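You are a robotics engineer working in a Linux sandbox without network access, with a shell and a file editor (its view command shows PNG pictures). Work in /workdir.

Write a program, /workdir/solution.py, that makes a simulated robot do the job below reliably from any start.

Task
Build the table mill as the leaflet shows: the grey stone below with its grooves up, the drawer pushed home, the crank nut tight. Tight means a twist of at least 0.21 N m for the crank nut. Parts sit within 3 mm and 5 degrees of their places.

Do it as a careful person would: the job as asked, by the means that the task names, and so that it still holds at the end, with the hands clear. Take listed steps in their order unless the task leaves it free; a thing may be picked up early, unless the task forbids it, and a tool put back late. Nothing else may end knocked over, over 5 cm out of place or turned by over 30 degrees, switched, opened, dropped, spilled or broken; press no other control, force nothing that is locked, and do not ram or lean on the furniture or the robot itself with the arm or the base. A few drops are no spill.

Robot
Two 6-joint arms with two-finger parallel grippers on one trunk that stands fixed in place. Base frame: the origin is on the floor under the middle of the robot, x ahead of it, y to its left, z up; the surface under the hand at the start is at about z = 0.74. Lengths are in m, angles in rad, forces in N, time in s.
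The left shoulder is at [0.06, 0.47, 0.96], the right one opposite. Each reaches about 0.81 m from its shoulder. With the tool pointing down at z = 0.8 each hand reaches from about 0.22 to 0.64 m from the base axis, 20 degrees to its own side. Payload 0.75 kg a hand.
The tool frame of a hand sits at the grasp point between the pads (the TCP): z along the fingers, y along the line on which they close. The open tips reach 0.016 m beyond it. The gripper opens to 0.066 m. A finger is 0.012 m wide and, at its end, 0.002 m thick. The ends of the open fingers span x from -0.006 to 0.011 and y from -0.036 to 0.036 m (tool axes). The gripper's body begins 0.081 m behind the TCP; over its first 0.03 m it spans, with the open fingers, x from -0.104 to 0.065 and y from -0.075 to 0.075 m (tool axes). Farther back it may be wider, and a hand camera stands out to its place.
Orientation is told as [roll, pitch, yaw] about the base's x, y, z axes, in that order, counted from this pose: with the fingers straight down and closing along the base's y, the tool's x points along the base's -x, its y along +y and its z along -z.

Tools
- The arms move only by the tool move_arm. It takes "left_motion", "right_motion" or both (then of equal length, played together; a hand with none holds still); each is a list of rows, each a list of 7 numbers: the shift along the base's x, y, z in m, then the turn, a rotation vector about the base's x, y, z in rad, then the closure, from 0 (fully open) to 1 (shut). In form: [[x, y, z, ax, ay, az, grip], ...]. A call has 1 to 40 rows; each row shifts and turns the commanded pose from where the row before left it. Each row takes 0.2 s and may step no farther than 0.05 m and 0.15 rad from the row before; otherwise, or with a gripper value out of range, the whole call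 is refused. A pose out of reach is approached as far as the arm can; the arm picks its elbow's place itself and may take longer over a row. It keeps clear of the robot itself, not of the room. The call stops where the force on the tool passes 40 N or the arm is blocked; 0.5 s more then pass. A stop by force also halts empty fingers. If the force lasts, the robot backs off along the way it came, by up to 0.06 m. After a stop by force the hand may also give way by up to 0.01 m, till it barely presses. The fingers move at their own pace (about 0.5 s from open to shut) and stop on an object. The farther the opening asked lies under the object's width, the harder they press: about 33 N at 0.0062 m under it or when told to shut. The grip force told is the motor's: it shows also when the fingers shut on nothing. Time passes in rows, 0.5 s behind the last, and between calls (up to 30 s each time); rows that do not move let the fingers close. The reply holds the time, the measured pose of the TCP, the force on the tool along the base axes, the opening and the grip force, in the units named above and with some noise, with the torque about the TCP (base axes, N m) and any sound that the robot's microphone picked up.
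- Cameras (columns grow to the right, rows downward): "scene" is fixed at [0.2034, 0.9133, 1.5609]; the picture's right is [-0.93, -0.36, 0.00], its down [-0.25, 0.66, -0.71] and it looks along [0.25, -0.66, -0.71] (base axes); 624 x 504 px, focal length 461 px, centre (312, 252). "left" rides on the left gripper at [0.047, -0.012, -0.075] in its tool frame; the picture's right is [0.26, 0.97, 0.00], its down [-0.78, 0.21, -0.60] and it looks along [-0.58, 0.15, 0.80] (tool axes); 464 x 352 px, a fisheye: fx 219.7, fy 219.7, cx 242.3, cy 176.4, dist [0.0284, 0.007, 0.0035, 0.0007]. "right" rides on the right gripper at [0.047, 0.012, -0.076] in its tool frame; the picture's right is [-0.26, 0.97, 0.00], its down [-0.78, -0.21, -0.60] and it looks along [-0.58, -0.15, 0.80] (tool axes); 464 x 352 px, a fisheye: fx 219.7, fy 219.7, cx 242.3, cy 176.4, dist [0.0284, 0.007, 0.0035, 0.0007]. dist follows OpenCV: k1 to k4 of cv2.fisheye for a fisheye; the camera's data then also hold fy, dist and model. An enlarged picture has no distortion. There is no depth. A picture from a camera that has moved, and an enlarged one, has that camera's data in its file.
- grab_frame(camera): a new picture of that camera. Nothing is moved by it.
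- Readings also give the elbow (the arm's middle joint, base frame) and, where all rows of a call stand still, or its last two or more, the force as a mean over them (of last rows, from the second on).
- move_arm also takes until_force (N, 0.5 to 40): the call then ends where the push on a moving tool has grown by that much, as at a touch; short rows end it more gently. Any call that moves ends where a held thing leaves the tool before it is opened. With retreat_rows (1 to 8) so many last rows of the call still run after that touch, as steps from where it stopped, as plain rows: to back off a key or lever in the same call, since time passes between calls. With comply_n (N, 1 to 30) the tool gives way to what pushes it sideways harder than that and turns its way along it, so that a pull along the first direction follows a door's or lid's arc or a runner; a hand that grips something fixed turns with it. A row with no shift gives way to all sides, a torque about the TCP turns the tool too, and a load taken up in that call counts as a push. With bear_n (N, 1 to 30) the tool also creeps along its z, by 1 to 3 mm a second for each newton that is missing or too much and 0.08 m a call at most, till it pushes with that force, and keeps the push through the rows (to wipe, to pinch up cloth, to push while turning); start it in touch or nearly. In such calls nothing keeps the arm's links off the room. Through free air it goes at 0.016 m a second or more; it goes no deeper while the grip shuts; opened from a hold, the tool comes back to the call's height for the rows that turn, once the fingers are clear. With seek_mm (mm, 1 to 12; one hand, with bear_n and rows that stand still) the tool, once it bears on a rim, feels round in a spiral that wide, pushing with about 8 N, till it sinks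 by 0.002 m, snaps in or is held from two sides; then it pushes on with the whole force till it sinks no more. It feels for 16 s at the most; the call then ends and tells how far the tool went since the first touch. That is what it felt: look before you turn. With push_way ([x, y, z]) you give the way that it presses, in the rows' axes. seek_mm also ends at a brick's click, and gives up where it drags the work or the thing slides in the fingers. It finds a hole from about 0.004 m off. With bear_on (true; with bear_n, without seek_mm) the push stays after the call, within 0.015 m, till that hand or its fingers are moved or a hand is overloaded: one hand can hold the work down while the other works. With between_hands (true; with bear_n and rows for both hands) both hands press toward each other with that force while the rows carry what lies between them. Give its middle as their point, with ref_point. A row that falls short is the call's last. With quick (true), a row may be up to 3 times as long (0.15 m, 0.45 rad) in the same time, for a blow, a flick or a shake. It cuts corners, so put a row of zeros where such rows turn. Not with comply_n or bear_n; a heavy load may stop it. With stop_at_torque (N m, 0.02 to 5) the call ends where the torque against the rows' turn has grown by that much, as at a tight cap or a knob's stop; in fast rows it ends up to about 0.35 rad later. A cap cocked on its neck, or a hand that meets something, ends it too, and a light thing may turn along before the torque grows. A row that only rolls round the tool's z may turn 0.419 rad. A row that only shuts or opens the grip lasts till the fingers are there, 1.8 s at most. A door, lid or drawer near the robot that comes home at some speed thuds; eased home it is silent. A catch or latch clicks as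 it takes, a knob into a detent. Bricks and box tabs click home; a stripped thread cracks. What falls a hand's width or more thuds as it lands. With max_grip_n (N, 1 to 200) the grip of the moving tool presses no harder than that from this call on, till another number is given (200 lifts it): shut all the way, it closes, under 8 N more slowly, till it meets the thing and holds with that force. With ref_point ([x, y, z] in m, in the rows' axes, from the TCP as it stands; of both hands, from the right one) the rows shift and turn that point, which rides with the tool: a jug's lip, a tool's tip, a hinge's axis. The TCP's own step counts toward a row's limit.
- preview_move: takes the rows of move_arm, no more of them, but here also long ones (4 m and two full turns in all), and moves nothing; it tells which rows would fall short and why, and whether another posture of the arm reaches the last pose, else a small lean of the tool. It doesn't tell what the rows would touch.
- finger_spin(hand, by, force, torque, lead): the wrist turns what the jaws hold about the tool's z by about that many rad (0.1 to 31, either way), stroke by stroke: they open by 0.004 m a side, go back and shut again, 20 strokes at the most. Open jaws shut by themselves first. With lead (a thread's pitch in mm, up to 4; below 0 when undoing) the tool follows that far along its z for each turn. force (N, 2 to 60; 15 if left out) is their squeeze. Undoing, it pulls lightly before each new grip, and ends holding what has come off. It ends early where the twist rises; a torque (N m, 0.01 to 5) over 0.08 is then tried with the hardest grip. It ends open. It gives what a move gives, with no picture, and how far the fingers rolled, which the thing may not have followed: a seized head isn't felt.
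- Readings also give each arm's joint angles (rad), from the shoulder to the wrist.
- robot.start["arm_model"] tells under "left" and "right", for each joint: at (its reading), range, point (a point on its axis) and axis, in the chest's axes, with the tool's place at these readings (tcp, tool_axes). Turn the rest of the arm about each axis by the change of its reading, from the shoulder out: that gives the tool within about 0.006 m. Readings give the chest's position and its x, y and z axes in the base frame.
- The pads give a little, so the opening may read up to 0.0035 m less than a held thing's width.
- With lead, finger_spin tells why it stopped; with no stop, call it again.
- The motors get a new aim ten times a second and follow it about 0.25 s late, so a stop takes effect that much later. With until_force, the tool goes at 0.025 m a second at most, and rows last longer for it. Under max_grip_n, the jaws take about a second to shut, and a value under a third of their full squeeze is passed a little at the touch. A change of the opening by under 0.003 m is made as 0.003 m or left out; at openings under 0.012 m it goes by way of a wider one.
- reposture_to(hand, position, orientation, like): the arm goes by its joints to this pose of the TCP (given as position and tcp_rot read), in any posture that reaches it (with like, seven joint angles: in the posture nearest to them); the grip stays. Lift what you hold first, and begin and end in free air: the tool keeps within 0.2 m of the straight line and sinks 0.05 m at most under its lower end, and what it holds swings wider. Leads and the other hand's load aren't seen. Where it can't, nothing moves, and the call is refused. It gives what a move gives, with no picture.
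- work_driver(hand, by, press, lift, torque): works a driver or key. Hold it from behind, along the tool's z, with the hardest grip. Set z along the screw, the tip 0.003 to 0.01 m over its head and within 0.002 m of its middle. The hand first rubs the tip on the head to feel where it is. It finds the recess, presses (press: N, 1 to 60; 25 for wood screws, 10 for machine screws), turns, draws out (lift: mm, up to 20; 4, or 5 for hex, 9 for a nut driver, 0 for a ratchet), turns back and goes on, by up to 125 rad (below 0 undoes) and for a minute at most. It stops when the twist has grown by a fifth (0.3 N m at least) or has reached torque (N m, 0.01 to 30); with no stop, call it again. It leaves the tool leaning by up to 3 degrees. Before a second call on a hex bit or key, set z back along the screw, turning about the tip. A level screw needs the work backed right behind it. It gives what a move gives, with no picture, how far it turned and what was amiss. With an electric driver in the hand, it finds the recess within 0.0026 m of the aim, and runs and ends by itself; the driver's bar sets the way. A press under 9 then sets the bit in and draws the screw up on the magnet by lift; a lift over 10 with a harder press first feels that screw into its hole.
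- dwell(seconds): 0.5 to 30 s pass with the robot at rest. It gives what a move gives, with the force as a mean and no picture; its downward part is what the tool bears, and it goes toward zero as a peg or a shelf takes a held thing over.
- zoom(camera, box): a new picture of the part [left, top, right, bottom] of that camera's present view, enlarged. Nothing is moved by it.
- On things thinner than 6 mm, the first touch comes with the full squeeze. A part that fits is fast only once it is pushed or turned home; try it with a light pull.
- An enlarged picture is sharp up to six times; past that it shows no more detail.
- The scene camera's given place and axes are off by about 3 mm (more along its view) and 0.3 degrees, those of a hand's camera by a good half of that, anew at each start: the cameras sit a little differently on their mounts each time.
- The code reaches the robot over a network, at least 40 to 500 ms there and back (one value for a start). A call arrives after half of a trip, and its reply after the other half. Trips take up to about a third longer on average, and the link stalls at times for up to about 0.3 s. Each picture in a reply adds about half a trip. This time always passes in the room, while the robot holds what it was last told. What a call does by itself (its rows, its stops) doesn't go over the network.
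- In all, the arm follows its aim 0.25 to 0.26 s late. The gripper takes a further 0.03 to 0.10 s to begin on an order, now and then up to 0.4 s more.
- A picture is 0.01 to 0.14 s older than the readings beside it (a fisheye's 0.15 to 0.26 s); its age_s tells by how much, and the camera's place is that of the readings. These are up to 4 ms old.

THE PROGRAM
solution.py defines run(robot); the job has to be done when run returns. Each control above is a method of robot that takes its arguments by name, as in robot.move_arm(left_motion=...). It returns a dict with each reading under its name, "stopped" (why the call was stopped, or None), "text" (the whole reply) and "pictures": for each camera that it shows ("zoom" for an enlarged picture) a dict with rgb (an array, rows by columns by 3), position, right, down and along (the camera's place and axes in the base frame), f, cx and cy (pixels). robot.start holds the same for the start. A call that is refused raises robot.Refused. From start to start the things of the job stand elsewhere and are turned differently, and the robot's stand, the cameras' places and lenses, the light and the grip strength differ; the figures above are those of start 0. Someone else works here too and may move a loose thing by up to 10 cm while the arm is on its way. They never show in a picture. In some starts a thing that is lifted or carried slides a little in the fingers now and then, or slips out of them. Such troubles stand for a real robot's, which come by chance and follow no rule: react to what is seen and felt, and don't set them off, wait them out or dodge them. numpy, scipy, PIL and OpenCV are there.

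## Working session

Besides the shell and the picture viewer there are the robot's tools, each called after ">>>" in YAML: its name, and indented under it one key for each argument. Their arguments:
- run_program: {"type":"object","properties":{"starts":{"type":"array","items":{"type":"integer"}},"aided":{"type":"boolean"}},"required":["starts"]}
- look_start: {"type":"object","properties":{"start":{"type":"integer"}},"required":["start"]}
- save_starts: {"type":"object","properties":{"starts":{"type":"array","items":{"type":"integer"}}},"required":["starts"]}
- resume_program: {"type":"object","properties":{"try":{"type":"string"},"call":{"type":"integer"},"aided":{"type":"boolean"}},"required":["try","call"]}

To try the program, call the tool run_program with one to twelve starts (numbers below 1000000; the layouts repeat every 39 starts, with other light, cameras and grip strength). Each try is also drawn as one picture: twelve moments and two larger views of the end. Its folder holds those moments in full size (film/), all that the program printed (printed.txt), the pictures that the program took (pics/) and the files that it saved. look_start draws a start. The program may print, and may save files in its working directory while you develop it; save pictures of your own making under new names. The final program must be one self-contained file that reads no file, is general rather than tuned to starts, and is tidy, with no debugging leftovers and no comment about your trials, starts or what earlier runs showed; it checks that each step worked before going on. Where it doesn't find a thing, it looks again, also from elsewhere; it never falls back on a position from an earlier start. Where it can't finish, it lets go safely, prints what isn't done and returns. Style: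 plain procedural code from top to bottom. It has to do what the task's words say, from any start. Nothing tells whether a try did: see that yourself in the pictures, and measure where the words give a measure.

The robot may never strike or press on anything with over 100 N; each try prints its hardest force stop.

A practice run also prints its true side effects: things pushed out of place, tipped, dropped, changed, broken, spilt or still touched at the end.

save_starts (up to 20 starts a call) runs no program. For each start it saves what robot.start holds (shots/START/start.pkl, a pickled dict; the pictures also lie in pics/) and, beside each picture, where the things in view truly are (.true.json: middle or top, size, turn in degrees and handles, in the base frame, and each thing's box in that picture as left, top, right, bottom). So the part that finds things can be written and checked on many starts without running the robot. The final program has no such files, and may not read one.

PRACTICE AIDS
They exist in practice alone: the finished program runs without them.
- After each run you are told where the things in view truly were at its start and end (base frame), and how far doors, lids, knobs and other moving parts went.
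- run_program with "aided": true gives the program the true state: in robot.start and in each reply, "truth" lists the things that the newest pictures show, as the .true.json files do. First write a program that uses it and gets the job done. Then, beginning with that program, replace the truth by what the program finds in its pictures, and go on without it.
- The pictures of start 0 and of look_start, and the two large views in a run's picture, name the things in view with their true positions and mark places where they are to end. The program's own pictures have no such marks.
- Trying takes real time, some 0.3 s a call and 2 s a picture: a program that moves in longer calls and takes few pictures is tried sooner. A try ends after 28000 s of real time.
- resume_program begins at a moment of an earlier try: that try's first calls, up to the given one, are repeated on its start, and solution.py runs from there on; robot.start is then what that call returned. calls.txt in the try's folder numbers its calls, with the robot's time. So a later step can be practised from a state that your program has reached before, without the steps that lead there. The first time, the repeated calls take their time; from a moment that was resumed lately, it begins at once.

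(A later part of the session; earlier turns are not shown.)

View /workdir/tmp/m0.png

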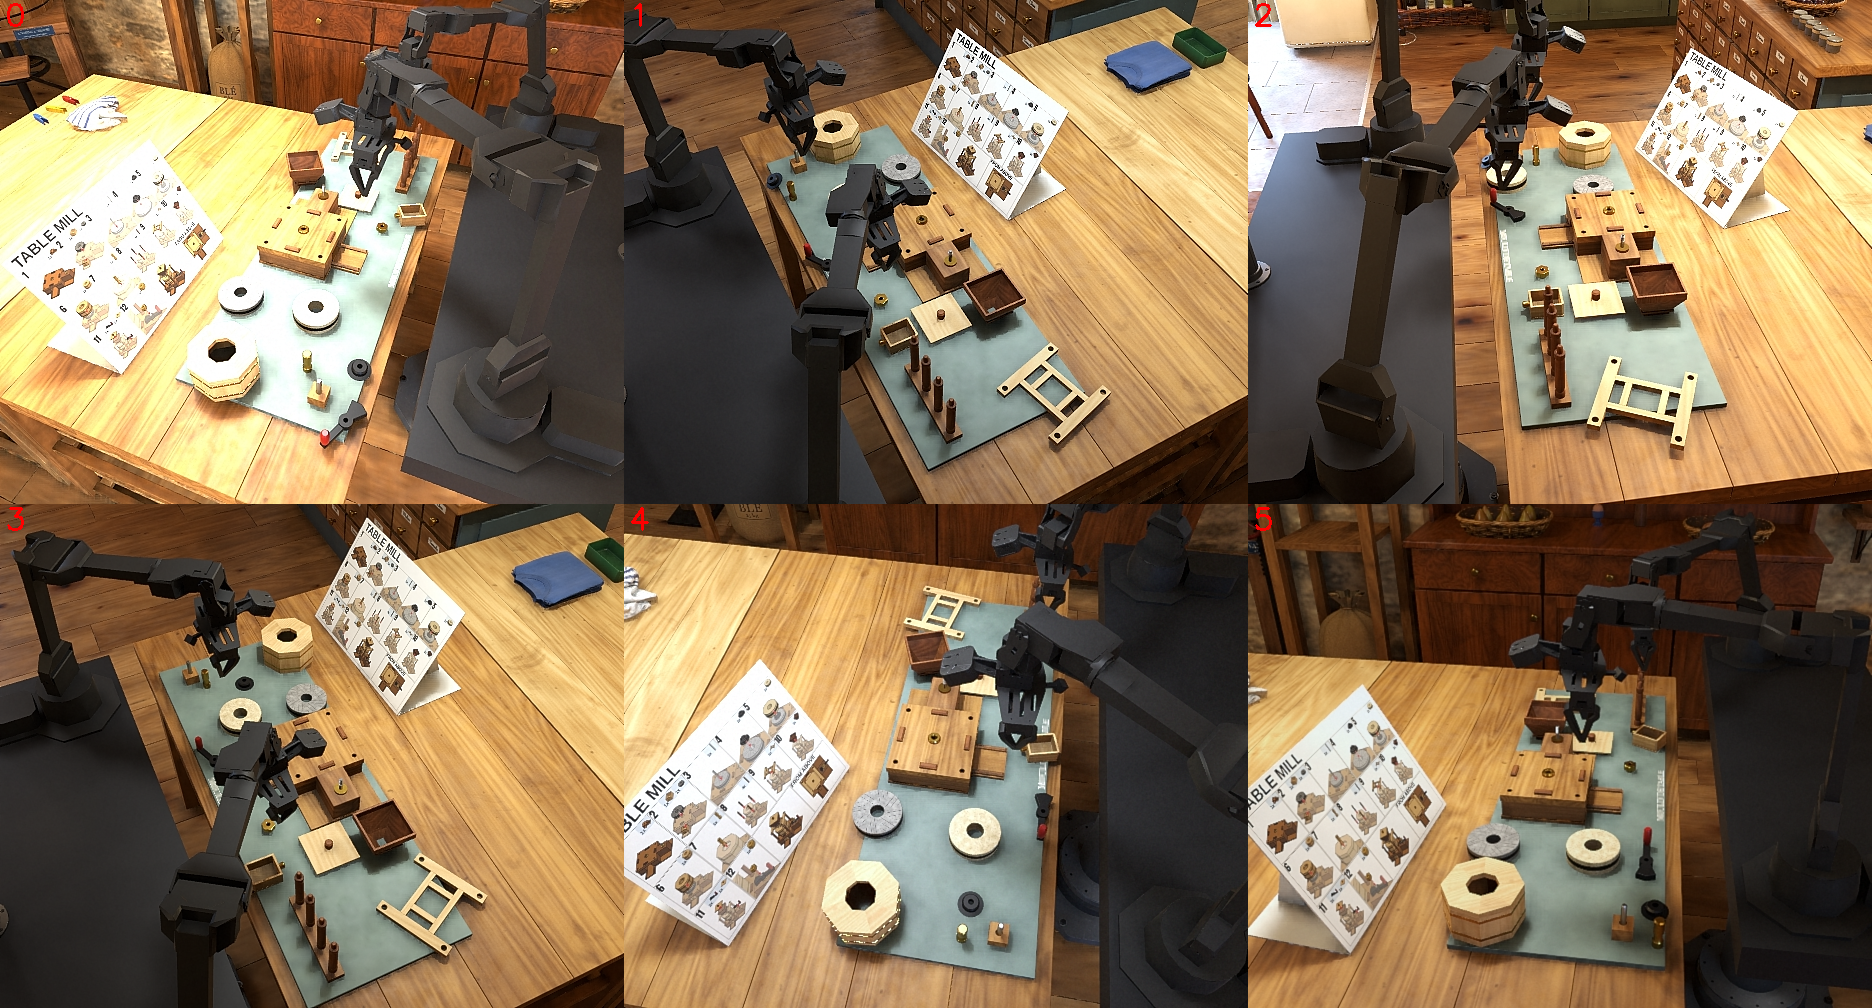

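View /workdir/tmp/m1.png

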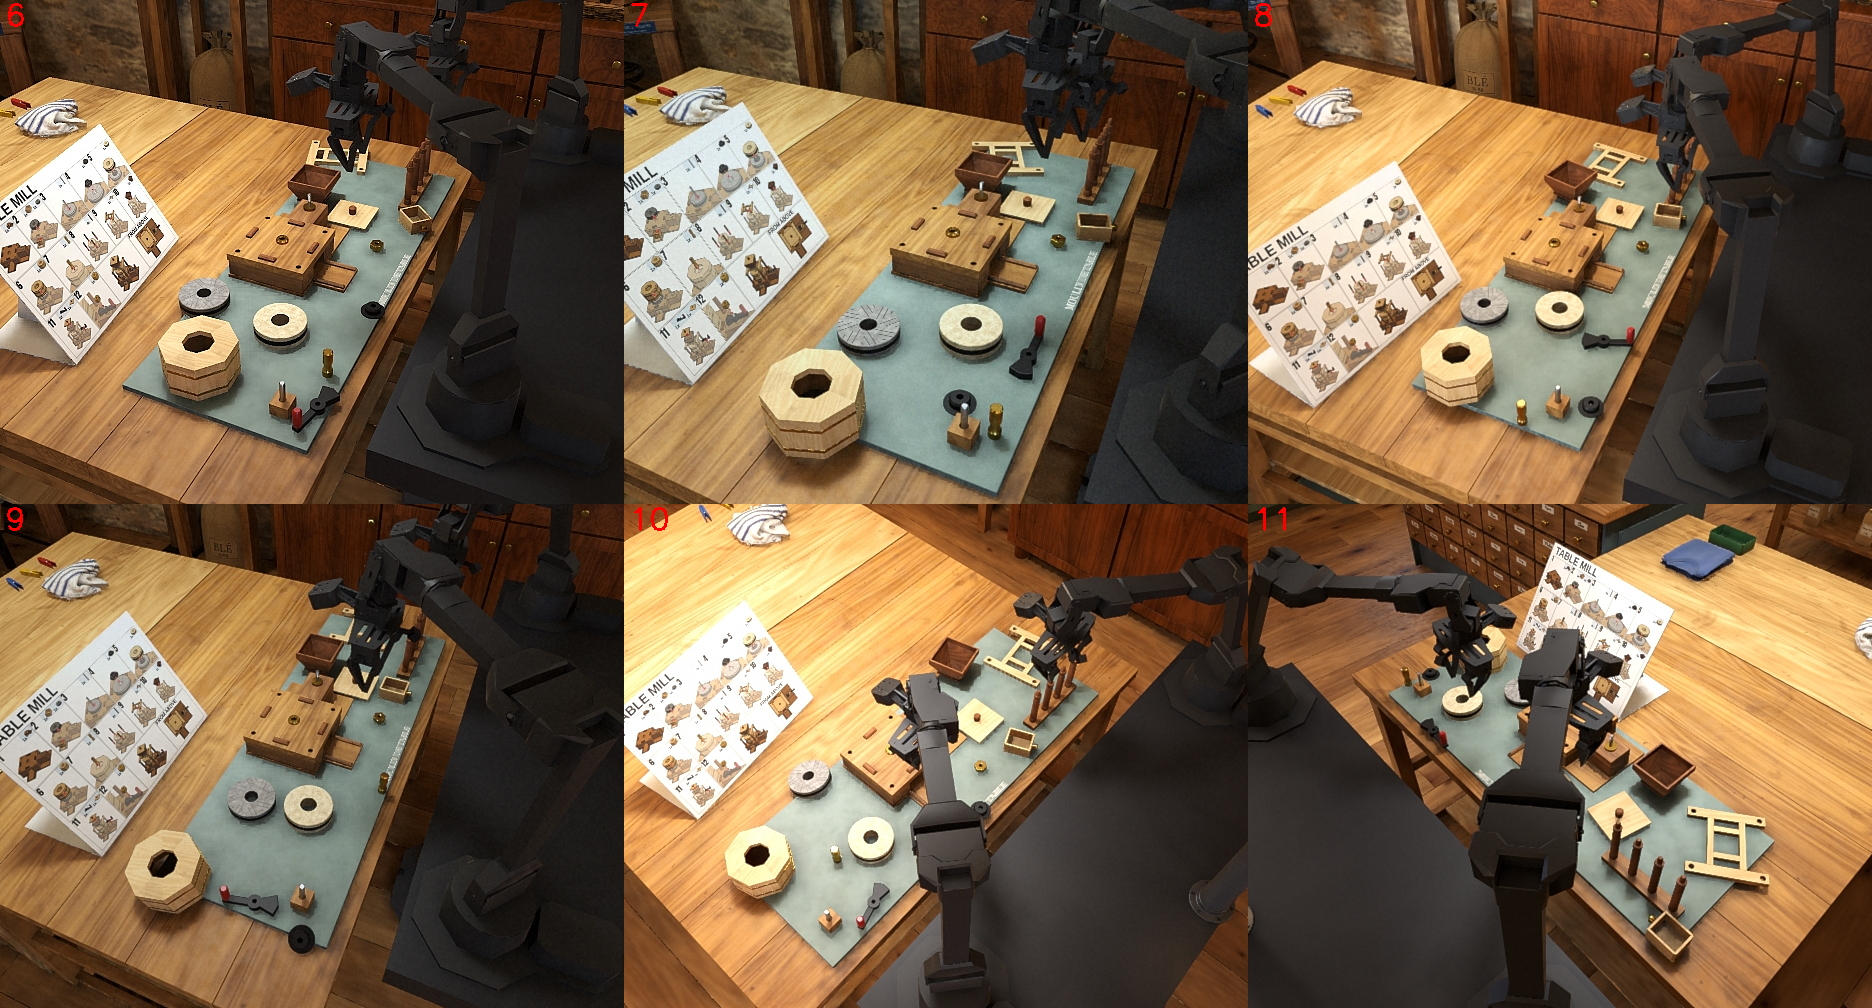

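```bash
cd /workdir; cat > tmp/tab.py <<'E'
import json,pickle,numpy as np,collections
np.set_printoptions(precision=3,suppress=True,linewidth=200)
T=collections.defaultdict(list)
for s in range(40):
    seen={}
    for c in ['scene','left','right']:
        for t in json.load(open(f'shots/{s}/pics/000_{c}.true.json'))['things']:
            seen[(t['name'],tuple(t['centre']))]=t
    for t in seen.values(): T[t['name']].append((s,t))
for n,l in T.items():
    a=np.array([t['centre'] for s,t in l])
    print(n,len(l),'min',a.min(0),'max',a.max(0),'sizes',set(tuple(t['size']) for s,t in l),'tilt',set(t['tilt'] for s,t in l), set(k for s,t in l for k in t))
    if n!='turned leg': print('   ',' '.join(f"{s}:({t['centre'][0]*1000:.0f},{t['centre'][1]*1000:.0f},{t['yaw']:.0f})" for s,t in l))
for s in range(40):
    d=pickle.load(open(f'shots/{s}/start.pkl','rb'))
    p=d['pictures']
    print(s,p['scene']['position'],p['scene']['f'],p['left']['f'],p['left']['cx'],p['right']['f'],d['chest position'],d['left_position'],d['right_position'],d['arm_model']['left']['point'][1],d['arm_model']['right']['point'][1])
E
python3 tmp/tab.py
cat > solution.py <<'E'
import numpy as np
from PIL import Image
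def run(robot):
    print(robot.start.keys())
    boxes=[[280,25,440,155],[290,100,450,230],[290,30,380,110],[350,50,440,130],[280,80,370,160],[340,110,430,190]]
    for b in [[260,20,470,230]]+boxes:
        r=robot.zoom(camera='scene',box=b)
        print(r['text'])
        print({k:(v.shape if hasattr(v,'shape') and v.ndim>1 else v) for k,v in r['pictures']['zoom'].items()})
E
```

```text
flour drawer 40 min [ 0.282 -0.488  0.768] max [0.408 0.182 0.768] sizes {(0.052, 0.078, 0.032)} tilt {0} {'yaw', 'tilt', 'foot_top_z', 'size', 'box', 'centre', 'name'}
    0:(305,-43,116) 1:(348,-80,-90) 2:(348,-80,-90) 3:(315,-78,89) 4:(306,61,105) 5:(325,-100,63) 6:(307,-97,-135) 7:(302,-45,-72) 8:(334,-156,-80) 9:(348,-80,-90) 10:(327,-91,-67) 11:(353,-488,180) 12:(348,-80,-90) 13:(289,-66,-159) 14:(408,-184,174) 15:(300,-97,93) 16:(334,-146,-40) 17:(304,-53,141) 18:(304,-61,83) 19:(348,-80,-90) 20:(316,-111,98) 21:(299,-70,-89) 22:(294,-72,159) 23:(300,182,54) 24:(345,-111,97) 25:(333,-78,67) 26:(339,-123,-62) 27:(336,-119,-35) 28:(288,-123,-17) 29:(339,35,-65) 30:(295,-69,92) 31:(319,-86,-23) 32:(308,-28,179) 33:(350,117,59) 34:(282,-81,-179) 35:(316,-61,22) 36:(283,-192,10) 37:(348,-80,-90) 38:(332,-86,106) 39:(305,-43,116)
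bed stone 40 min [0.523 0.18  0.763] max [0.662 0.398 0.764] sizes {(0.1, 0.1, 0.024)} tilt {0, 13} {'yaw', 'tilt', 'foot_top_z', 'size', 'box', 'centre', 'name'}
    0:(597,356,-52) 1:(578,381,-179) 2:(523,332,-113) 3:(581,320,-73) 4:(612,271,-114) 5:(604,335,177) 6:(612,331,-160) 7:(565,398,98) 8:(596,303,-62) 9:(534,357,-176) 10:(636,319,82) 11:(585,180,46) 12:(595,325,50) 13:(560,335,-90) 14:(560,335,-90) 15:(588,335,99) 16:(607,300,-160) 17:(622,350,-2) 18:(612,328,-15) 19:(575,355,158) 20:(593,349,-166) 21:(560,335,-90) 22:(560,335,-90) 23:(571,351,-58) 24:(546,346,176) 25:(602,351,81) 26:(655,306,72) 27:(662,280,4) 28:(529,369,-106) 29:(622,318,-157) 30:(542,340,-15) 31:(560,335,-90) 32:(587,339,-98) 33:(610,285,-90) 34:(611,347,-71) 35:(611,357,-104) 36:(560,335,-90) 37:(557,374,81) 38:(560,335,-90) 39:(597,356,-52)
mill spindle 40 min [0.35  0.37  0.784] max [0.4   0.52  0.784] sizes {(0.01, 0.01, 0.064)} tilt {0} {'yaw', 'tilt', 'foot_top_z', 'size', 'box', 'centre', 'name'}
    0:(350,520,-90) 1:(350,520,-90) 2:(350,520,-90) 3:(350,520,-90) 4:(350,470,-90) 5:(350,520,-90) 6:(350,520,-90) 7:(350,520,-90) 8:(350,470,-90) 9:(350,520,-90) 10:(350,520,-90) 11:(400,370,-90) 12:(350,520,-90) 13:(350,520,-90) 14:(350,520,-90) 15:(350,520,-90) 16:(350,470,-90) 17:(350,520,-90) 18:(350,520,-90) 19:(350,520,-90) 20:(350,520,-90) 21:(350,520,-90) 22:(350,520,-90) 23:(350,520,-90) 24:(350,520,-90) 25:(350,520,-90) 26:(400,470,-90) 27:(400,470,-90) 28:(350,520,-90) 29:(400,470,-90) 30:(350,520,-90) 31:(350,520,-90) 32:(350,520,-90) 33:(400,470,-90) 34:(350,520,-90) 35:(350,520,-90) 36:(350,520,-90) 37:(350,520,-90) 38:(350,520,-90) 39:(350,520,-90)
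iron rynd 40 min [0.274 0.109 0.756] max [0.467 0.588 0.759] sizes {(0.048, 0.048, 0.014)} tilt {0, 24, 26, 27, 28, 29} {'yaw', 'tilt', 'foot_top_z', 'size', 'box', 'centre', 'name'}
    0:(296,436,98) 1:(275,506,-17) 2:(274,525,-107) 3:(467,449,73) 4:(405,420,142) 5:(298,461,35) 6:(298,223,12) 7:(378,467,-178) 8:(297,441,-101) 9:(325,585,-68) 10:(288,111,-28) 11:(454,416,1) 12:(274,109,-178) 13:(407,565,-21) 14:(314,270,-137) 15:(459,362,112) 16:(422,386,-92) 17:(432,570,-136) 18:(307,437,-107) 19:(310,176,-5) 20:(314,441,52) 21:(320,329,-155) 22:(304,114,-168) 23:(319,470,80) 24:(294,571,6) 25:(339,588,104) 26:(335,393,52) 27:(368,391,-164) 28:(385,457,129) 29:(373,197,-85) 30:(316,330,56) 31:(395,498,-10) 32:(285,332,112) 33:(322,531,-4) 34:(274,456,-114) 35:(344,569,113) 36:(291,452,-104) 37:(350,445,-90) 38:(301,239,57) 39:(296,436,98)
runner stone 40 min [0.304 0.215 0.767] max [0.479 0.407 0.767] sizes {(0.1, 0.1, 0.03)} tilt {0} {'yaw', 'tilt', 'foot_top_z', 'size', 'box', 'centre', 'name'}
    0:(424,340,158) 1:(415,335,-90) 2:(316,407,72) 3:(415,335,-90) 4:(415,285,-90) 5:(415,335,-90) 6:(437,349,-5) 7:(415,335,-90) 8:(444,256,0) 9:(415,335,-90) 10:(415,335,-90) 11:(443,250,178) 12:(428,383,27) 13:(429,341,-157) 14:(442,340,83) 15:(347,335,90) 16:(415,285,-90) 17:(415,335,-90) 18:(415,335,-90) 19:(415,335,-90) 20:(415,335,-90) 21:(415,335,-90) 22:(433,314,-169) 23:(415,335,-90) 24:(415,335,-90) 25:(415,335,-90) 26:(479,285,165) 27:(410,287,-107) 28:(304,215,92) 29:(465,285,-90) 30:(415,335,-90) 31:(407,346,-10) 32:(420,327,46) 33:(457,349,-166) 34:(415,335,-90) 35:(412,403,-176) 36:(415,335,-90) 37:(415,335,-90) 38:(411,345,72) 39:(424,340,158)
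stone case 40 min [0.441 0.366 0.785] max [0.65  0.593 0.789] sizes {(0.126, 0.126, 0.074)} tilt {0, 9, 10, 8} {'yaw', 'tilt', 'foot_top_z', 'size', 'box', 'centre', 'name'}
    0:(540,530,-103) 1:(464,552,-89) 2:(532,512,14) 3:(606,496,28) 4:(593,461,51) 5:(581,513,-150) 6:(517,500,-177) 7:(545,577,109) 8:(551,482,83) 9:(590,571,-170) 10:(544,535,105) 11:(593,366,31) 12:(534,553,-4) 13:(592,590,155) 14:(553,564,135) 15:(569,526,166) 16:(578,470,164) 17:(564,553,12) 18:(530,524,-157) 19:(545,495,-90) 20:(571,530,-4) 21:(583,486,-159) 22:(441,547,-89) 23:(584,532,72) 24:(571,520,16) 25:(574,570,38) 26:(650,515,-56) 27:(617,454,44) 28:(589,560,40) 29:(579,485,77) 30:(557,550,-178) 31:(590,552,-116) 32:(534,554,-110) 33:(534,505,-89) 34:(519,593,-103) 35:(593,556,-103) 36:(505,476,16) 37:(488,532,127) 38:(578,516,-27) 39:(540,530,-103)
brass damsel 40 min [0.281 0.223 0.749] max [0.553 0.614 0.779] sizes {(0.019, 0.019, 0.055)} tilt {0, 91} {'yaw', 'tilt', 'foot_top_z', 'size', 'box', 'centre', 'name'}
    0:(393,470,149) 1:(299,422,154) 2:(400,494,163) 3:(378,481,-88) 4:(413,483,-147) 5:(293,537,122) 6:(314,415,-15) 7:(314,498,-80) 8:(397,522,12) 9:(291,223,143) 10:(443,414,44) 11:(388,423,3) 12:(334,226,-76) 13:(294,539,-161) 14:(334,614,164) 15:(287,462,-44) 16:(460,453,164) 17:(453,503,-86) 18:(281,262,91) 19:(532,614,179) 20:(425,457,102) 21:(399,561,-23) 22:(323,487,142) 23:(375,577,128) 24:(469,455,80) 25:(443,462,-5) 26:(331,472,126) 27:(446,515,9) 28:(450,481,157) 29:(404,512,114) 30:(485,429,36) 31:(308,256,-5) 32:(553,421,-22) 33:(350,478,29) 34:(287,573,30) 35:(457,521,-75) 36:(332,558,92) 37:(295,532,-13) 38:(410,452,92) 39:(393,470,149)
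turned leg 160 min [ 0.35  -0.465  0.817] max [ 0.4   -0.165  0.817] sizes {(0.018, 0.018, 0.13)} tilt {0} {'yaw', 'tilt', 'foot_top_z', 'size', 'box', 'centre', 'name'}
hopper frame 40 min [ 0.459 -0.448  0.758] max [ 0.628 -0.26   0.758] sizes {(0.158, 0.16, 0.012)} tilt {0} {'yaw', 'tilt', 'foot_top_z', 'size', 'box', 'centre', 'name'}
    0:(521,-320,8) 1:(571,-333,105) 2:(490,-339,155) 3:(588,-273,28) 4:(577,-344,79) 5:(542,-264,-176) 6:(595,-331,-164) 7:(570,-272,-66) 8:(561,-322,84) 9:(513,-311,94) 10:(500,-326,99) 11:(592,-448,-144) 12:(459,-320,175) 13:(543,-300,-145) 14:(516,-326,-97) 15:(572,-324,-110) 16:(582,-386,-92) 17:(520,-340,-36) 18:(495,-269,-99) 19:(523,-290,53) 20:(492,-331,-174) 21:(549,-300,-133) 22:(517,-309,179) 23:(484,-269,-109) 24:(590,-260,-177) 25:(577,-304,-153) 26:(519,-389,78) 27:(580,-377,34) 28:(581,-279,171) 29:(542,-374,13) 30:(575,-299,165) 31:(536,-311,169) 32:(487,-307,-104) 33:(628,-387,29) 34:(492,-304,-116) 35:(500,-318,-79) 36:(566,-313,138) 37:(539,-326,67) 38:(586,-312,-162) 39:(521,-320,8)
mill hopper 40 min [ 0.565 -0.255  0.778] max [ 0.695 -0.082  0.788] sizes {(0.096, 0.096, 0.072)} tilt {0, 69} {'yaw', 'tilt', 'foot_top_z', 'size', 'box', 'centre', 'name'}
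    0:(627,-109,-151) 1:(565,-105,-90) 2:(565,-105,-90) 3:(565,-105,-90) 4:(582,-147,-159) 5:(565,-105,-90) 6:(565,-105,-90) 7:(565,-105,-90) 8:(598,-152,167) 9:(565,-105,-90) 10:(605,-159,-167) 11:(615,-255,-90) 12:(625,-166,76) 13:(623,-99,12) 14:(565,-105,-90) 15:(619,-119,-178) 16:(608,-195,138) 17:(598,-104,-159) 18:(565,-105,-90) 19:(620,-96,-1) 20:(565,-105,-90) 21:(600,-102,53) 22:(565,-105,-90) 23:(695,-82,18) 24:(565,-105,-90) 25:(565,-105,-90) 26:(675,-254,89) 27:(646,-144,3) 28:(581,-109,-94) 29:(615,-155,-90) 30:(565,-105,-90) 31:(591,-105,-24) 32:(602,-136,175) 33:(622,-183,-89) 34:(582,-107,159) 35:(629,-101,-178) 36:(565,-105,-90) 37:(627,-101,37) 38:(586,-96,-19) 39:(627,-109,-151)
hopper lid 40 min [ 0.44  -0.254  0.767] max [ 0.505 -0.075  0.767] sizes {(0.098, 0.098, 0.031)} tilt {0} {'yaw', 'tilt', 'foot_top_z', 'size', 'box', 'centre', 'name'}
    0:(455,-75,-90) 1:(455,-75,-90) 2:(455,-75,-90) 3:(455,-75,-90) 4:(455,-125,-90) 5:(455,-75,-90) 6:(455,-75,-90) 7:(455,-75,-90) 8:(455,-125,-90) 9:(455,-75,-90) 10:(455,-75,-90) 11:(481,-254,-12) 12:(455,-75,-90) 13:(455,-75,-90) 14:(455,-75,-90) 15:(483,-145,13) 16:(455,-125,-90) 17:(455,-75,-90) 18:(455,-75,-90) 19:(455,-75,-90) 20:(455,-75,-90) 21:(468,-101,-2) 22:(455,-75,-90) 23:(455,-75,-90) 24:(455,-75,-90) 25:(455,-75,-90) 26:(497,-167,113) 27:(505,-125,-90) 28:(440,-106,176) 29:(505,-125,-90) 30:(455,-75,-90) 31:(455,-75,-90) 32:(455,-75,-90) 33:(505,-125,-90) 34:(455,-75,-90) 35:(455,-75,-90) 36:(455,-75,-90) 37:(455,-75,-90) 38:(455,-75,-90) 39:(455,-75,-90)
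crank handle 40 min [0.282 0.086 0.766] max [0.436 0.597 0.775] sizes {(0.105, 0.038, 0.046)} tilt {0, 25, 13, 14} {'yaw', 'tilt', 'foot_top_z', 'size', 'box', 'centre', 'name'}
    0:(292,558,65) 1:(289,182,122) 2:(305,277,128) 3:(312,249,111) 4:(286,220,89) 5:(316,336,-90) 6:(300,504,75) 7:(316,337,-90) 8:(326,283,-157) 9:(436,558,13) 10:(309,440,107) 11:(335,215,-95) 12:(390,576,-24) 13:(305,304,-85) 14:(296,86,105) 15:(377,595,47) 16:(297,170,55) 17:(302,554,83) 18:(297,110,60) 19:(287,499,101) 20:(318,248,87) 21:(310,597,39) 22:(316,337,-90) 23:(282,316,-77) 24:(290,444,93) 25:(293,446,-114) 26:(366,286,-90) 27:(308,497,-93) 28:(376,342,-48) 29:(342,294,108) 30:(295,224,-106) 31:(309,133,106) 32:(315,183,-68) 33:(358,229,-96) 34:(316,336,-90) 35:(316,336,-90) 36:(327,292,93) 37:(332,324,90) 38:(293,363,-85) 39:(291,558,65)
crank nut 40 min [ 0.36  -0.125  0.761] max [0.41  0.025 0.761] sizes {(0.03, 0.026, 0.018)} tilt {0} {'yaw', 'tilt', 'foot_top_z', 'size', 'box', 'centre', 'name'}
    0:(360,25,-90) 1:(360,25,-90) 2:(360,25,-90) 3:(360,25,-90) 4:(360,-25,-90) 5:(360,25,-90) 6:(360,25,-90) 7:(360,25,-90) 8:(360,-25,-90) 9:(360,25,-90) 10:(360,25,-90) 11:(410,-125,-90) 12:(360,25,-90) 13:(360,25,-90) 14:(360,25,-90) 15:(360,25,-90) 16:(360,-25,-90) 17:(360,25,-90) 18:(360,25,-90) 19:(360,25,-90) 20:(360,25,-90) 21:(360,25,-90) 22:(360,25,-90) 23:(360,25,-90) 24:(360,25,-90) 25:(360,25,-90) 26:(410,-25,-90) 27:(410,-25,-90) 28:(360,25,-90) 29:(410,-25,-90) 30:(360,25,-90) 31:(360,25,-90) 32:(360,25,-90) 33:(410,-25,-90) 34:(360,25,-90) 35:(360,25,-90) 36:(360,25,-90) 37:(360,25,-90) 38:(360,25,-90) 39:(360,25,-90)
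0 [0.203 0.913 1.561] 461.0 219.7 242.3 219.7 [-0.0001, 0.0, 0.9599] [0.3584, 0.215, 1.0459] [0.344, -0.0769, 1.0363] [0.06, 0.47, 0.0] [0.06, -0.47, 0.0]
1 [ 0.055 -0.835  1.976] 692.4 219.7 242.3 219.7 [-0.0001, 0.0001, 0.9598] [0.288, 0.2069, 1.1145] [0.3492, -0.0358, 0.982] [0.06, 0.47, 0.0] [0.06, -0.47, 0.0]
2 [ 0.244 -1.097  1.657] 692.4 219.7 242.3 219.7 [0.0002, -0.0001, 0.9599] [0.3549, 0.2225, 1.0672] [0.2861, -0.0304, 1.0392] [0.06, 0.47, 0.0] [0.06, -0.47, 0.0]
3 [ 0.12  -0.738  2.011] 692.4 219.7 242.3 219.7 [0.0001, -0.0, 0.96] [0.3522, 0.2264, 1.0725] [0.343, -0.0776, 0.9828] [0.06, 0.47, 0.0] [0.06, -0.47, 0.0]
4 [0.41  0.762 1.725] 543.9 219.7 242.3 219.7 [-0.0002, 0.0, 0.9601] [0.3749, 0.2452, 1.07] [0.3391, -0.0958, 1.042] [0.06, 0.47, 0.0] [0.06, -0.47, 0.0]
5 [0.343 1.341 1.597] 692.4 219.7 242.3 219.7 [0.0001, 0.0, 0.96] [0.438, 0.3891, 1.0669] [0.3445, -0.0693, 0.9824] [0.06, 0.47, 0.0] [0.06, -0.47, 0.0]
6 [-0.006  1.215  1.629] 692.4 219.7 242.3 219.7 [0.0001, -0.0001, 0.9601] [0.3493, 0.2303, 1.0867] [0.2723, -0.0968, 1.0577] [0.06, 0.47, 0.0] [0.06, -0.47, 0.0]
7 [0.154 1.032 1.444] 631.5 219.7 242.3 219.7 [-0.0001, -0.0, 0.9602] [0.3509, 0.2282, 1.0666] [0.3497, -0.0311, 0.9822] [0.06, 0.47, 0.0] [0.06, -0.47, 0.0]
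8 [0.025 1.181 1.788] 692.4 219.7 242.3 219.7 [0.0, -0.0, 0.9599] [0.26, 0.1289, 1.0864] [0.3338, -0.1147, 1.0235] [0.06, 0.47, 0.0] [0.06, -0.47, 0.0]
9 [0.184 0.877 1.615] 500.8 219.7 242.3 219.7 [-0.0002, 0.0001, 0.9599] [0.3357, 0.2497, 1.0815] [0.284, -0.0456, 1.0672] [0.06, 0.47, 0.0] [0.06, -0.47, 0.0]
10 [-0.105  0.699  2.055] 643.2 219.7 242.3 219.7 [0.0, -0.0, 0.9601] [0.3604, 0.2116, 1.0302] [0.2728, -0.0926, 1.0697] [0.06, 0.47, 0.0] [0.06, -0.47, 0.0]
11 [-0.061 -0.654  1.688] 536.1 219.7 242.3 219.7 [-0.0001, -0.0, 0.96] [0.3471, 0.0608, 1.0052] [0.347, -0.2325, 1.0534] [0.06, 0.47, 0.0] [0.06, -0.47, 0.0]
12 [-0.008  0.91   1.444] 515.8 219.7 242.3 219.7 [0.0, 0.0001, 0.9601] [0.3373, 0.1056, 1.0328] [0.3127, -0.1653, 1.0988] [0.06, 0.47, 0.0] [0.06, -0.47, 0.0]
13 [0.038 1.011 1.481] 617.0 219.7 242.3 219.7 [-0.0001, -0.0001, 0.9598] [0.3563, 0.2988, 1.0119] [0.3439, -0.0749, 0.9826] [0.06, 0.47, 0.0] [0.06, -0.47, 0.0]
14 [-0.329 -0.391  1.997] 692.4 219.7 242.3 219.7 [-0.0, 0.0001, 0.96] [0.3066, 0.1785, 1.0806] [0.3445, -0.0707, 0.9824] [0.06, 0.47, 0.0] [0.06, -0.47, 0.0]
15 [-0.4    0.989  1.779] 664.7 219.7 242.3 219.7 [0.0002, -0.0, 0.9601] [0.3679, 0.1989, 1.0118] [0.3471, -0.0578, 1.0223] [0.06, 0.47, 0.0] [0.06, -0.47, 0.0]
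16 [-0.43  -1.096  2.046] 692.4 219.7 242.3 219.7 [0.0002, -0.0001, 0.9601] [0.3604, 0.2116, 1.0586] [0.3395, -0.0923, 0.9833] [0.06, 0.47, 0.0] [0.06, -0.47, 0.0]
17 [-0.275  0.75   2.018] 626.9 219.7 242.3 219.7 [0.0001, -0.0, 0.9599] [0.4266, 0.2995, 1.0149] [0.3493, -0.0401, 1.0182] [0.06, 0.47, 0.0] [0.06, -0.47, 0.0]
18 [0.109 0.955 1.567] 504.0 219.7 242.3 219.7 [0.0, -0.0002, 0.96] [0.3826, 0.2964, 1.0884] [0.2805, -0.0655, 1.057] [0.06, 0.47, 0.0] [0.06, -0.47, 0.0]
19 [0.246 0.948 1.567] 505.5 219.7 242.3 219.7 [0.0, -0.0003, 0.9601] [0.3445, 0.2371, 1.0264] [0.3376, -0.1013, 0.9835] [0.06, 0.47, 0.0] [0.06, -0.47, 0.0]
20 [0.279 0.959 1.544] 530.4 219.7 242.3 219.7 [-0.0001, 0.0002, 0.9601] [0.3632, 0.2063, 1.0219] [0.338, -0.1013, 1.0145] [0.06, 0.47, 0.0] [0.06, -0.47, 0.0]
21 [ 0.278 -0.49   1.802] 495.3 219.7 242.3 219.7 [-0.0, 0.0, 0.9599] [0.3837, 0.2632, 1.0222] [0.2865, -0.0277, 1.0444] [0.06, 0.47, 0.0] [0.06, -0.47, 0.0]
22 [ 0.59  -0.641  1.63 ] 484.5 219.7 242.3 219.7 [0.0001, -0.0001, 0.9599] [0.3127, 0.1673, 1.1109] [0.3333, -0.1147, 1.0213] [0.06, 0.47, 0.0] [0.06, -0.47, 0.0]
23 [0.072 0.908 1.475] 550.3 219.7 242.3 219.7 [0.0, 0.0001, 0.9601] [0.3329, 0.3388, 1.079] [0.3509, -0.0035, 0.981] [0.06, 0.47, 0.0] [0.06, -0.47, 0.0]
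24 [ 0.322 -0.814  1.945] 668.5 219.7 242.3 219.7 [-0.0, -0.0, 0.96] [0.4345, 0.2945, 1.0154] [0.2864, -0.0268, 1.0423] [0.06, 0.47, 0.0] [0.06, -0.47, 0.0]
25 [ 0.233 -0.641  1.692] 548.4 219.7 242.3 219.7 [0.0001, -0.0, 0.96] [0.3532, 0.2244, 1.0699] [0.3488, -0.0418, 0.9818] [0.06, 0.47, 0.0] [0.06, -0.47, 0.0]
26 [ 0.308 -0.558  1.778] 482.8 219.7 242.3 219.7 [-0.0001, -0.0001, 0.9598] [0.305, 0.181, 1.0919] [0.3241, -0.1399, 1.0221] [0.06, 0.47, 0.0] [0.06, -0.47, 0.0]
27 [0.07  0.921 1.496] 498.0 219.7 242.3 219.7 [0.0001, -0.0, 0.9602] [0.3418, 0.2418, 1.0757] [0.3436, -0.0769, 1.0075] [0.06, 0.47, 0.0] [0.06, -0.47, 0.0]
28 [-0.402  0.875  1.853] 637.2 219.7 242.3 219.7 [0.0, 0.0001, 0.96] [0.379, 0.2783, 1.0559] [0.3458, -0.0637, 1.0134] [0.06, 0.47, 0.0] [0.06, -0.47, 0.0]
29 [0.525 1.167 1.781] 692.4 219.7 242.3 219.7 [0.0001, -0.0001, 0.9601] [0.3803, 0.1713, 0.9839] [0.3288, -0.1296, 1.0515] [0.06, 0.47, 0.0] [0.06, -0.47, 0.0]
30 [ 0.21  -0.505  1.793] 518.1 219.7 242.3 219.7 [-0.0001, 0.0002, 0.96] [0.4408, 0.3119, 1.0342] [0.3374, -0.1005, 0.9836] [0.06, 0.47, 0.0] [0.06, -0.47, 0.0]
31 [0.09  0.969 1.459] 662.4 219.7 242.3 219.7 [0.0001, -0.0001, 0.9601] [0.3601, 0.2128, 1.0528] [0.2835, -0.0511, 1.0559] [0.06, 0.47, 0.0] [0.06, -0.47, 0.0]
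32 [-0.043 -0.567  2.057] 692.4 219.7 242.3 219.7 [-0.0001, -0.0, 0.96] [0.2939, 0.1981, 1.1072] [0.346, -0.0626, 0.9828] [0.06, 0.47, 0.0] [0.06, -0.47, 0.0]
33 [-0.184 -0.968  1.806] 692.4 219.7 242.3 219.7 [-0.0001, 0.0001, 0.9599] [0.4447, 0.3313, 1.0358] [0.3426, -0.0817, 1.0101] [0.06, 0.47, 0.0] [0.06, -0.47, 0.0]
34 [0.229 1.242 1.79 ] 686.2 219.7 242.3 219.7 [0.0001, 0.0001, 0.96] [0.3333, 0.2527, 1.0921] [0.2802, -0.0669, 1.0497] [0.06, 0.47, 0.0] [0.06, -0.47, 0.0]
35 [0.096 0.907 1.502] 498.9 219.7 242.3 219.7 [-0.0, 0.0002, 0.9599] [0.353, 0.2677, 1.0566] [0.3447, -0.0706, 0.9829] [0.06, 0.47, 0.0] [0.06, -0.47, 0.0]
36 [-0.172  0.648  1.651] 467.4 219.7 242.3 219.7 [0.0001, -0.0001, 0.96] [0.3029, 0.183, 1.0914] [0.2858, -0.0351, 1.0625] [0.06, 0.47, 0.0] [0.06, -0.47, 0.0]
37 [ 0.035 -0.786  1.938] 692.4 219.7 242.3 219.7 [-0.0, 0.0001, 0.9601] [0.3447, 0.2379, 1.0764] [0.3491, -0.0422, 1.0147] [0.06, 0.47, 0.0] [0.06, -0.47, 0.0]
38 [0.172 0.966 1.51 ] 597.4 219.7 242.3 219.7 [-0.0002, -0.0, 0.9601] [0.261, 0.1275, 1.0723] [0.281, -0.0632, 1.0463] [0.06, 0.47, 0.0] [0.06, -0.47, 0.0]
39 [-0.099  0.681  1.651] 469.3 219.7 242.3 219.7 [0.0001, -0.0, 0.9597] [0.3935, 0.348, 1.0988] [0.2843, -0.0468, 1.0461] [0.06, 0.47, 0.0] [0.06, -0.47, 0.0]
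```

>>> run_program:
  starts: [1]
  aided: true

```text
start 1: the program ran to its end; ended at 1 s after 7 calls; force stops 0; side effects: none; picture: runs/004_start1/film.png
truly, at the start (base frame, m): flour drawer middle [0.348, -0.08, 0.768], turned -90.0 degrees; bed stone middle [0.578, 0.381, 0.764], turned -179.0 degrees; mill spindle middle [0.35, 0.52, 0.784], turned -90.0 degrees; iron rynd middle [0.275, 0.506, 0.757], turned -17.0 degrees; runner stone middle [0.415, 0.335, 0.767], turned -90.0 degrees; stone case middle [0.464, 0.552, 0.789], turned -89.0 degrees; brass damsel middle [0.299, 0.422, 0.779], turned 154.0 degrees; turned leg middle [0.35, -0.165, 0.817], turned -90.0 degrees; turned leg middle [0.35, -0.215, 0.817], turned -90.0 degrees; turned leg middle [0.35, -0.265, 0.817], turned -90.0 degrees; turned leg middle [0.35, -0.315, 0.817], turned -90.0 degrees; hopper frame middle [0.571, -0.333, 0.758], turned 105.0 degrees; mill hopper middle [0.565, -0.105, 0.788], turned -90.0 degrees; hopper lid middle [0.455, -0.075, 0.767], turned -90.0 degrees; crank handle middle [0.289, 0.182, 0.775], turned 122.0 degrees; crank nut middle [0.36, 0.025, 0.761], turned -90.0 degrees
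truly, at the end (base frame, m): flour drawer middle [0.348, -0.08, 0.768], turned -90.0 degrees; bed stone middle [0.578, 0.381, 0.764], turned -179.0 degrees; mill spindle middle [0.35, 0.52, 0.784], turned -90.0 degrees; iron rynd middle [0.275, 0.506, 0.757], turned -17.0 degrees; runner stone middle [0.415, 0.335, 0.767], turned -90.0 degrees; stone case middle [0.464, 0.552, 0.789], turned -89.0 degrees; brass damsel middle [0.299, 0.422, 0.779], turned 154.0 degrees; turned leg middle [0.35, -0.165, 0.817], turned -90.0 degrees; turned leg middle [0.35, -0.215, 0.817], turned -90.0 degrees; turned leg middle [0.35, -0.265, 0.817], turned -90.0 degrees; turned leg middle [0.35, -0.315, 0.817], turned -90.0 degrees; hopper frame middle [0.571, -0.333, 0.758], turned 105.0 degrees; mill hopper middle [0.565, -0.105, 0.788], turned -90.0 degrees; hopper lid middle [0.455, -0.075, 0.767], turned -90.0 degrees; crank handle middle [0.289, 0.182, 0.775], turned 122.0 degrees; crank nut middle [0.36, 0.025, 0.761], turned -90.0 degrees
eft_position', 'left_tcp_rot', 'left_wrist_force', 'left_ft_torque', 'left_width', 'left_gripper_force', 'left_joint angles', 'left_elbow', 'right_position', 'right_tcp_rot', 'right_wrist_force', 'right_ft_torque', 'right_width', 'right_gripper_force', 'right_joint angles', 'right_elbow', 'chest position', 'chest axes', 'truth', 'pictures', 'arm_model'])
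2.40 times; it has an f, cx and cy of its own
{'position': array([ 0.0549, -0.8352,  1.9761]), 'right': array([ 0.8882, -0.4595,  0.    ]), 'down': array([-0.347 , -0.6706, -0.6557]), 'along': array([ 0.3013,  0.5824, -0.755 ]), 'f': 1661.7, 'cx': 184.8, 'cy': 556.8, 'age_s': 0.116, 'rgb': (504, 624, 3)}
3.88 times; it has an f, cx and cy of its own
{'position': array([ 0.0549, -0.8352,  1.9761]), 'right': array([ 0.8882, -0.4595,  0.    ]), 'down': array([-0.347 , -0.6706, -0.6557]), 'along': array([ 0.3013,  0.5824, -0.755 ]), 'f': 2684.2, 'cx': 125.9, 'cy': 880.1, 'age_s': 0.063, 'rgb': (504, 624, 3)}
3.88 times; it has an f, cx and cy of its own
{'position': array([ 0.0549, -0.8352,  1.9761]), 'right': array([ 0.8882, -0.4595,  0.    ]), 'down': array([-0.347 , -0.6706, -0.6557]), 'along': array([ 0.3013,  0.5824, -0.755 ]), 'f': 2684.2, 'cx': 87.1, 'cy': 589.3, 'age_s': 0.076, 'rgb': (504, 624, 3)}
6.30 times; it has an f, cx and cy of its own
{'position': array([ 0.0549, -0.8352,  1.9761]), 'right': array([ 0.8882, -0.4595,  0.    ]), 'down': array([-0.347 , -0.6706, -0.6557]), 'along': array([ 0.3013,  0.5824, -0.755 ]), 'f': 4361.9, 'cx': 167.1, 'cy': 1398.6, 'age_s': 0.1, 'rgb': (504, 624, 3)}
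6.30 times; it has an f, cx and cy of its own
{'position': array([ 0.0549, -0.8352,  1.9761]), 'right': array([ 0.8882, -0.4595,  0.    ]), 'down': array([-0.347 , -0.6706, -0.6557]), 'along': array([ 0.3013,  0.5824, -0.755 ]), 'f': 4361.9, 'cx': -210.9, 'cy': 1272.6, 'age_s': 0.113, 'rgb': (504, 624, 3)}
6.30 times; it has an f, cx and cy of its own
{'position': array([ 0.0549, -0.8352,  1.9761]), 'right': array([ 0.8882, -0.4595,  0.    ]), 'down': array([-0.347 , -0.6706, -0.6557]), 'along': array([ 0.3013,  0.5824, -0.755 ]), 'f': 4361.9, 'cx': 230.1, 'cy': 1083.6, 'age_s': 0.057, 'rgb': (504, 624, 3)}
6.30 times; it has an f, cx and cy of its own
{'position': array([ 0.0549, -0.8352,  1.9761]), 'right': array([ 0.8882, -0.4595,  0.    ]), 'down': array([-0.347 , -0.6706, -0.6557]), 'along': array([ 0.3013,  0.5824, -0.755 ]), 'f': 4361.9, 'cx': -147.9, 'cy': 894.6, 'age_s': 0.07, 'rgb': (504, 624, 3)}
```

```bash
cd /workdir; ls -R runs/004_start1; cat runs/004_start1/calls.txt
```

```text
runs/004_start1:
calls.txt
film
film.png
pics
printed.txt
solution.py

runs/004_start1/film:
00_0s.png
01_0s.png
02_0s.png
03_0s.png
04_0s.png
05_0s.png
06_1s.png
07_1s.png
08_1s.png
09_1s.png
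10_1s.png
11_1s.png

runs/004_start1/pics:
000_left.json
000_left.png
000_right.json
000_right.png
000_scene.json
000_scene.png
001_zoom.json
001_zoom.png
002_zoom.json
002_zoom.png
003_zoom.json
003_zoom.png
004_zoom.json
004_zoom.png
005_zoom.json
005_zoom.png
006_zoom.json
006_zoom.png
007_zoom.json
007_zoom.png
1 0.1 s zoom
2 0.1 s zoom
3 0.2 s zoom
4 0.3 s zoom
5 0.4 s zoom
6 0.6 s zoom
7 0.7 s zoom
```

View /workdir/runs/004_start1/film.png

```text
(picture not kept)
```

View /workdir/runs/004_start1/pics/002_zoom.png

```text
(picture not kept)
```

```bash
cd /workdir; cat > solution.py <<'E'
import numpy as np, pickle
from PIL import Image
def run(robot):
    r=robot.move_arm(left_motion=[[0.015,0.0,0.0,0,-0.04,0,0]]*10+[[0,0,0,0,0,0,0]]*2)
    print(r['text']); print(r.keys(), r['pictures'].keys())
    r=robot.grab_frame(camera='left')
    print(r['text']); print(r.keys(), r['pictures'].keys())
    Z=[]
    for y in range(110,300,45):
        for x in range(130,350,60):
            r=robot.zoom(camera='left',box=[x,y,x+77,y+58])
            Z.append(r['pictures']['zoom'])
    print(r['text'])
    pickle.dump(Z,open('leaf.pkl','wb'))
E
```

```text
(no output)
```

>>> run_program:
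  starts: [0]

```text
start 0: the program ran to its end; ended at 10 s after 22 calls; force stops 0; side effects: none; picture: runs/005_start0/film.png
truly, at the start (base frame, m): flour drawer middle [0.305, -0.043, 0.768], turned 116.0 degrees; bed stone middle [0.597, 0.356, 0.764], turned -52.0 degrees; mill spindle middle [0.35, 0.52, 0.784], turned -90.0 degrees; iron rynd middle [0.296, 0.436, 0.759], turned 98.0 degrees; runner stone middle [0.424, 0.34, 0.767], turned 158.0 degrees; stone case middle [0.54, 0.53, 0.789], turned -103.0 degrees; brass damsel middle [0.393, 0.47, 0.779], turned 149.0 degrees; turned leg middle [0.35, -0.165, 0.817], turned -90.0 degrees; turned leg middle [0.35, -0.215, 0.817], turned -90.0 degrees; turned leg middle [0.35, -0.265, 0.817], turned -90.0 degrees; turned leg middle [0.35, -0.315, 0.817], turned -90.0 degrees; hopper frame middle [0.521, -0.32, 0.758], turned 8.0 degrees; mill hopper middle [0.627, -0.109, 0.788], turned -151.0 degrees; hopper lid middle [0.455, -0.075, 0.767], turned -90.0 degrees; crank handle middle [0.292, 0.558, 0.775], turned 65.0 degrees; crank nut middle [0.36, 0.025, 0.761], turned -90.0 degrees
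truly, at the end (base frame, m): flour drawer middle [0.305, -0.043, 0.768], turned 116.0 degrees; bed stone middle [0.597, 0.356, 0.764], turned -52.0 degrees; mill spindle middle [0.35, 0.52, 0.784], turned -90.0 degrees; iron rynd middle [0.296, 0.436, 0.759], turned 98.0 degrees; runner stone middle [0.424, 0.34, 0.767], turned 158.0 degrees; stone case middle [0.54, 0.53, 0.789], turned -103.0 degrees; brass damsel middle [0.393, 0.47, 0.779], turned 149.0 degrees; turned leg middle [0.35, -0.165, 0.817], turned -90.0 degrees; turned leg middle [0.35, -0.215, 0.817], turned -90.0 degrees; turned leg middle [0.35, -0.265, 0.817], turned -90.0 degrees; turned leg middle [0.35, -0.315, 0.817], turned -90.0 degrees; hopper frame middle [0.521, -0.32, 0.758], turned 8.0 degrees; mill hopper middle [0.627, -0.109, 0.788], turned -151.0 degrees; hopper lid middle [0.455, -0.075, 0.767], turned -90.0 degrees; crank handle middle [0.292, 0.558, 0.775], turned 65.0 degrees; crank nut middle [0.36, 0.025, 0.761], turned -90.0 degrees
t: 3.1
left_position: [0.5058, 0.2143, 1.0411]
left_tcp_rot: [0.007, -0.37, -0.005]
left_wrist_force: [-7.4, 5.4, -2.7]
left_mean force: [-7.69, 4.93, -2.81]
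left_ft_torque: [0.01, 0.15, 0.14]
left_width: 0.0659
left_gripper_force: 0.0
left_joint angles: [0.602, 0.33, 0.0, 1.232, -0.22, 1.281, 0.628]
left_elbow: [0.1859, 0.383, 1.2251]
right_position: [0.3435, -0.0769, 1.0364]
right_tcp_rot: [-0.019, 0.017, 0.007]
right_wrist_force: [-0.7, 0.4, -0.1]
right_mean force: [-0.28, -0.14, -0.35]
right_ft_torque: [0.01, -0.08, -0.02]
right_width: 0.0659
right_gripper_force: 0.0
right_joint angles: [0.944, 0.483, 0.0, 0.958, 0.003, 1.724, 0.937]
right_elbow: [0.173, -0.3139, 1.1981]
left joints allow a turn about the tool's z of: [3.665, -2.443]
chest position: [-0.0001, 0.0, 0.9599]
chest axes: [[1.0, 0.0, 0.0], [0.0, 1.0, 0.0], [0.0, 0.0, 1.0]]
dict_keys(['stopped', 'text', 't', 'left_position', 'left_tcp_rot', 'left_wrist_force', 'left_mean force', 'left_ft_torque', 'left_width', 'left_gripper_force', 'left_joint angles', 'left_elbow', 'right_position', 'right_tcp_rot', 'right_wrist_force', 'right_mean force', 'right_ft_torque', 'right_width', 'right_gripper_force', 'right_joint angles', 'right_elbow', "left joints allow a turn about the tool's z of", 'chest position', 'chest axes', 'pictures']) dict_keys([])
taken
dict_keys(['stopped', 'text', 'taken', 'pictures']) dict_keys(['left'])
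3.39 times; it has an f, cx and cy of its own
```

```bash
cd /workdir; ls runs/005_start0 runs/005_start0/pics | tr '\n' ' '; cat runs/005_start0/pics/003*.json;  cat runs/005_start0/pics/001*.json; cat runs/005_start0/pics/004*.json
```

```text
runs/005_start0: calls.txt film film.png leaf.pkl pics printed.txt solution.py  runs/005_start0/pics: 000_left.json 000_left.png 000_right.json 000_right.png 000_scene.json 000_scene.png 002_left.json 002_left.png 003_zoom.json 003_zoom.png 004_zoom.json 004_zoom.png 005_zoom.json 005_zoom.png 006_zoom.json 006_zoom.png 007_zoom.json 007_zoom.png 008_zoom.json 008_zoom.png 010_zoom.json 010_zoom.png 011_zoom.json 011_zoom.png 012_zoom.json 012_zoom.png 013_zoom.json 013_zoom.png 014_zoom.json 014_zoom.png 015_zoom.json 015_zoom.png 016_zoom.json 016_zoom.png 017_zoom.json 017_zoom.png 018_zoom.json 018_zoom.png 019_zoom.json 019_zoom.png 020_zoom.json 020_zoom.png 021_zoom.json 021_zoom.png 022_zoom.json 022_zoom.png 023_zoom.json 023_zoom.png {"position": [0.4356, 0.2011, 1.0946], "right": [-0.2361, 0.9679, -0.0861], "down": [0.509, 0.1986, 0.8376], "along": [0.8277, 0.1539, -0.5395], "f": 1128.3, "cx": 646.6, "cy": 444.8, "age_s": 0.229}{"position": [0.4356, 0.2011, 1.0947], "right": [-0.2361, 0.9679, -0.0862], "down": [0.5089, 0.1987, 0.8376], "along": [0.8278, 0.1539, -0.5394], "f": 1269.2, "cx": 316.2, "cy": 457.0, "age_s": 0.217}cat: 'runs/005_start0/pics/001*.json': No such file or directory
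```

View /workdir/runs/005_start0/pics/001_left.png

```text
The path /workdir/runs/005_start0/pics/001_left.png does not exist. Please provide a valid path.
```

```bash
cd /workdir; cat > tmp/st.py <<'E'
import pickle,numpy as np,cv2
from PIL import Image
Z=pickle.load(open('runs/005_start0/leaf.pkl','rb'))
F=1500;W,H=2200,1700;CX,CY=1300,600
out=np.zeros((H,W,3),np.uint8)
for z in sorted(Z,key=lambda z:z['f']):
    s=F/z['f']
    M=np.array([[s,0,CX-s*z['cx']],[0,s,CY-s*z['cy']]])
    w=cv2.warpAffine(z['rgb'],M,(W,H),flags=cv2.INTER_CUBIC); m=cv2.warpAffine(np.ones(z['rgb'].shape[:2],np.uint8),M,(W,H),flags=0)
    m=cv2.erode(m,np.ones((5,5)))
    out[m>0]=w[m>0]
Image.fromarray(out).save('tmp/leaf.png')
Image.fromarray(out).resize((880,680)).save('tmp/leaf_s.png')
E
python3 tmp/st.py
```

```text
(no output)
```

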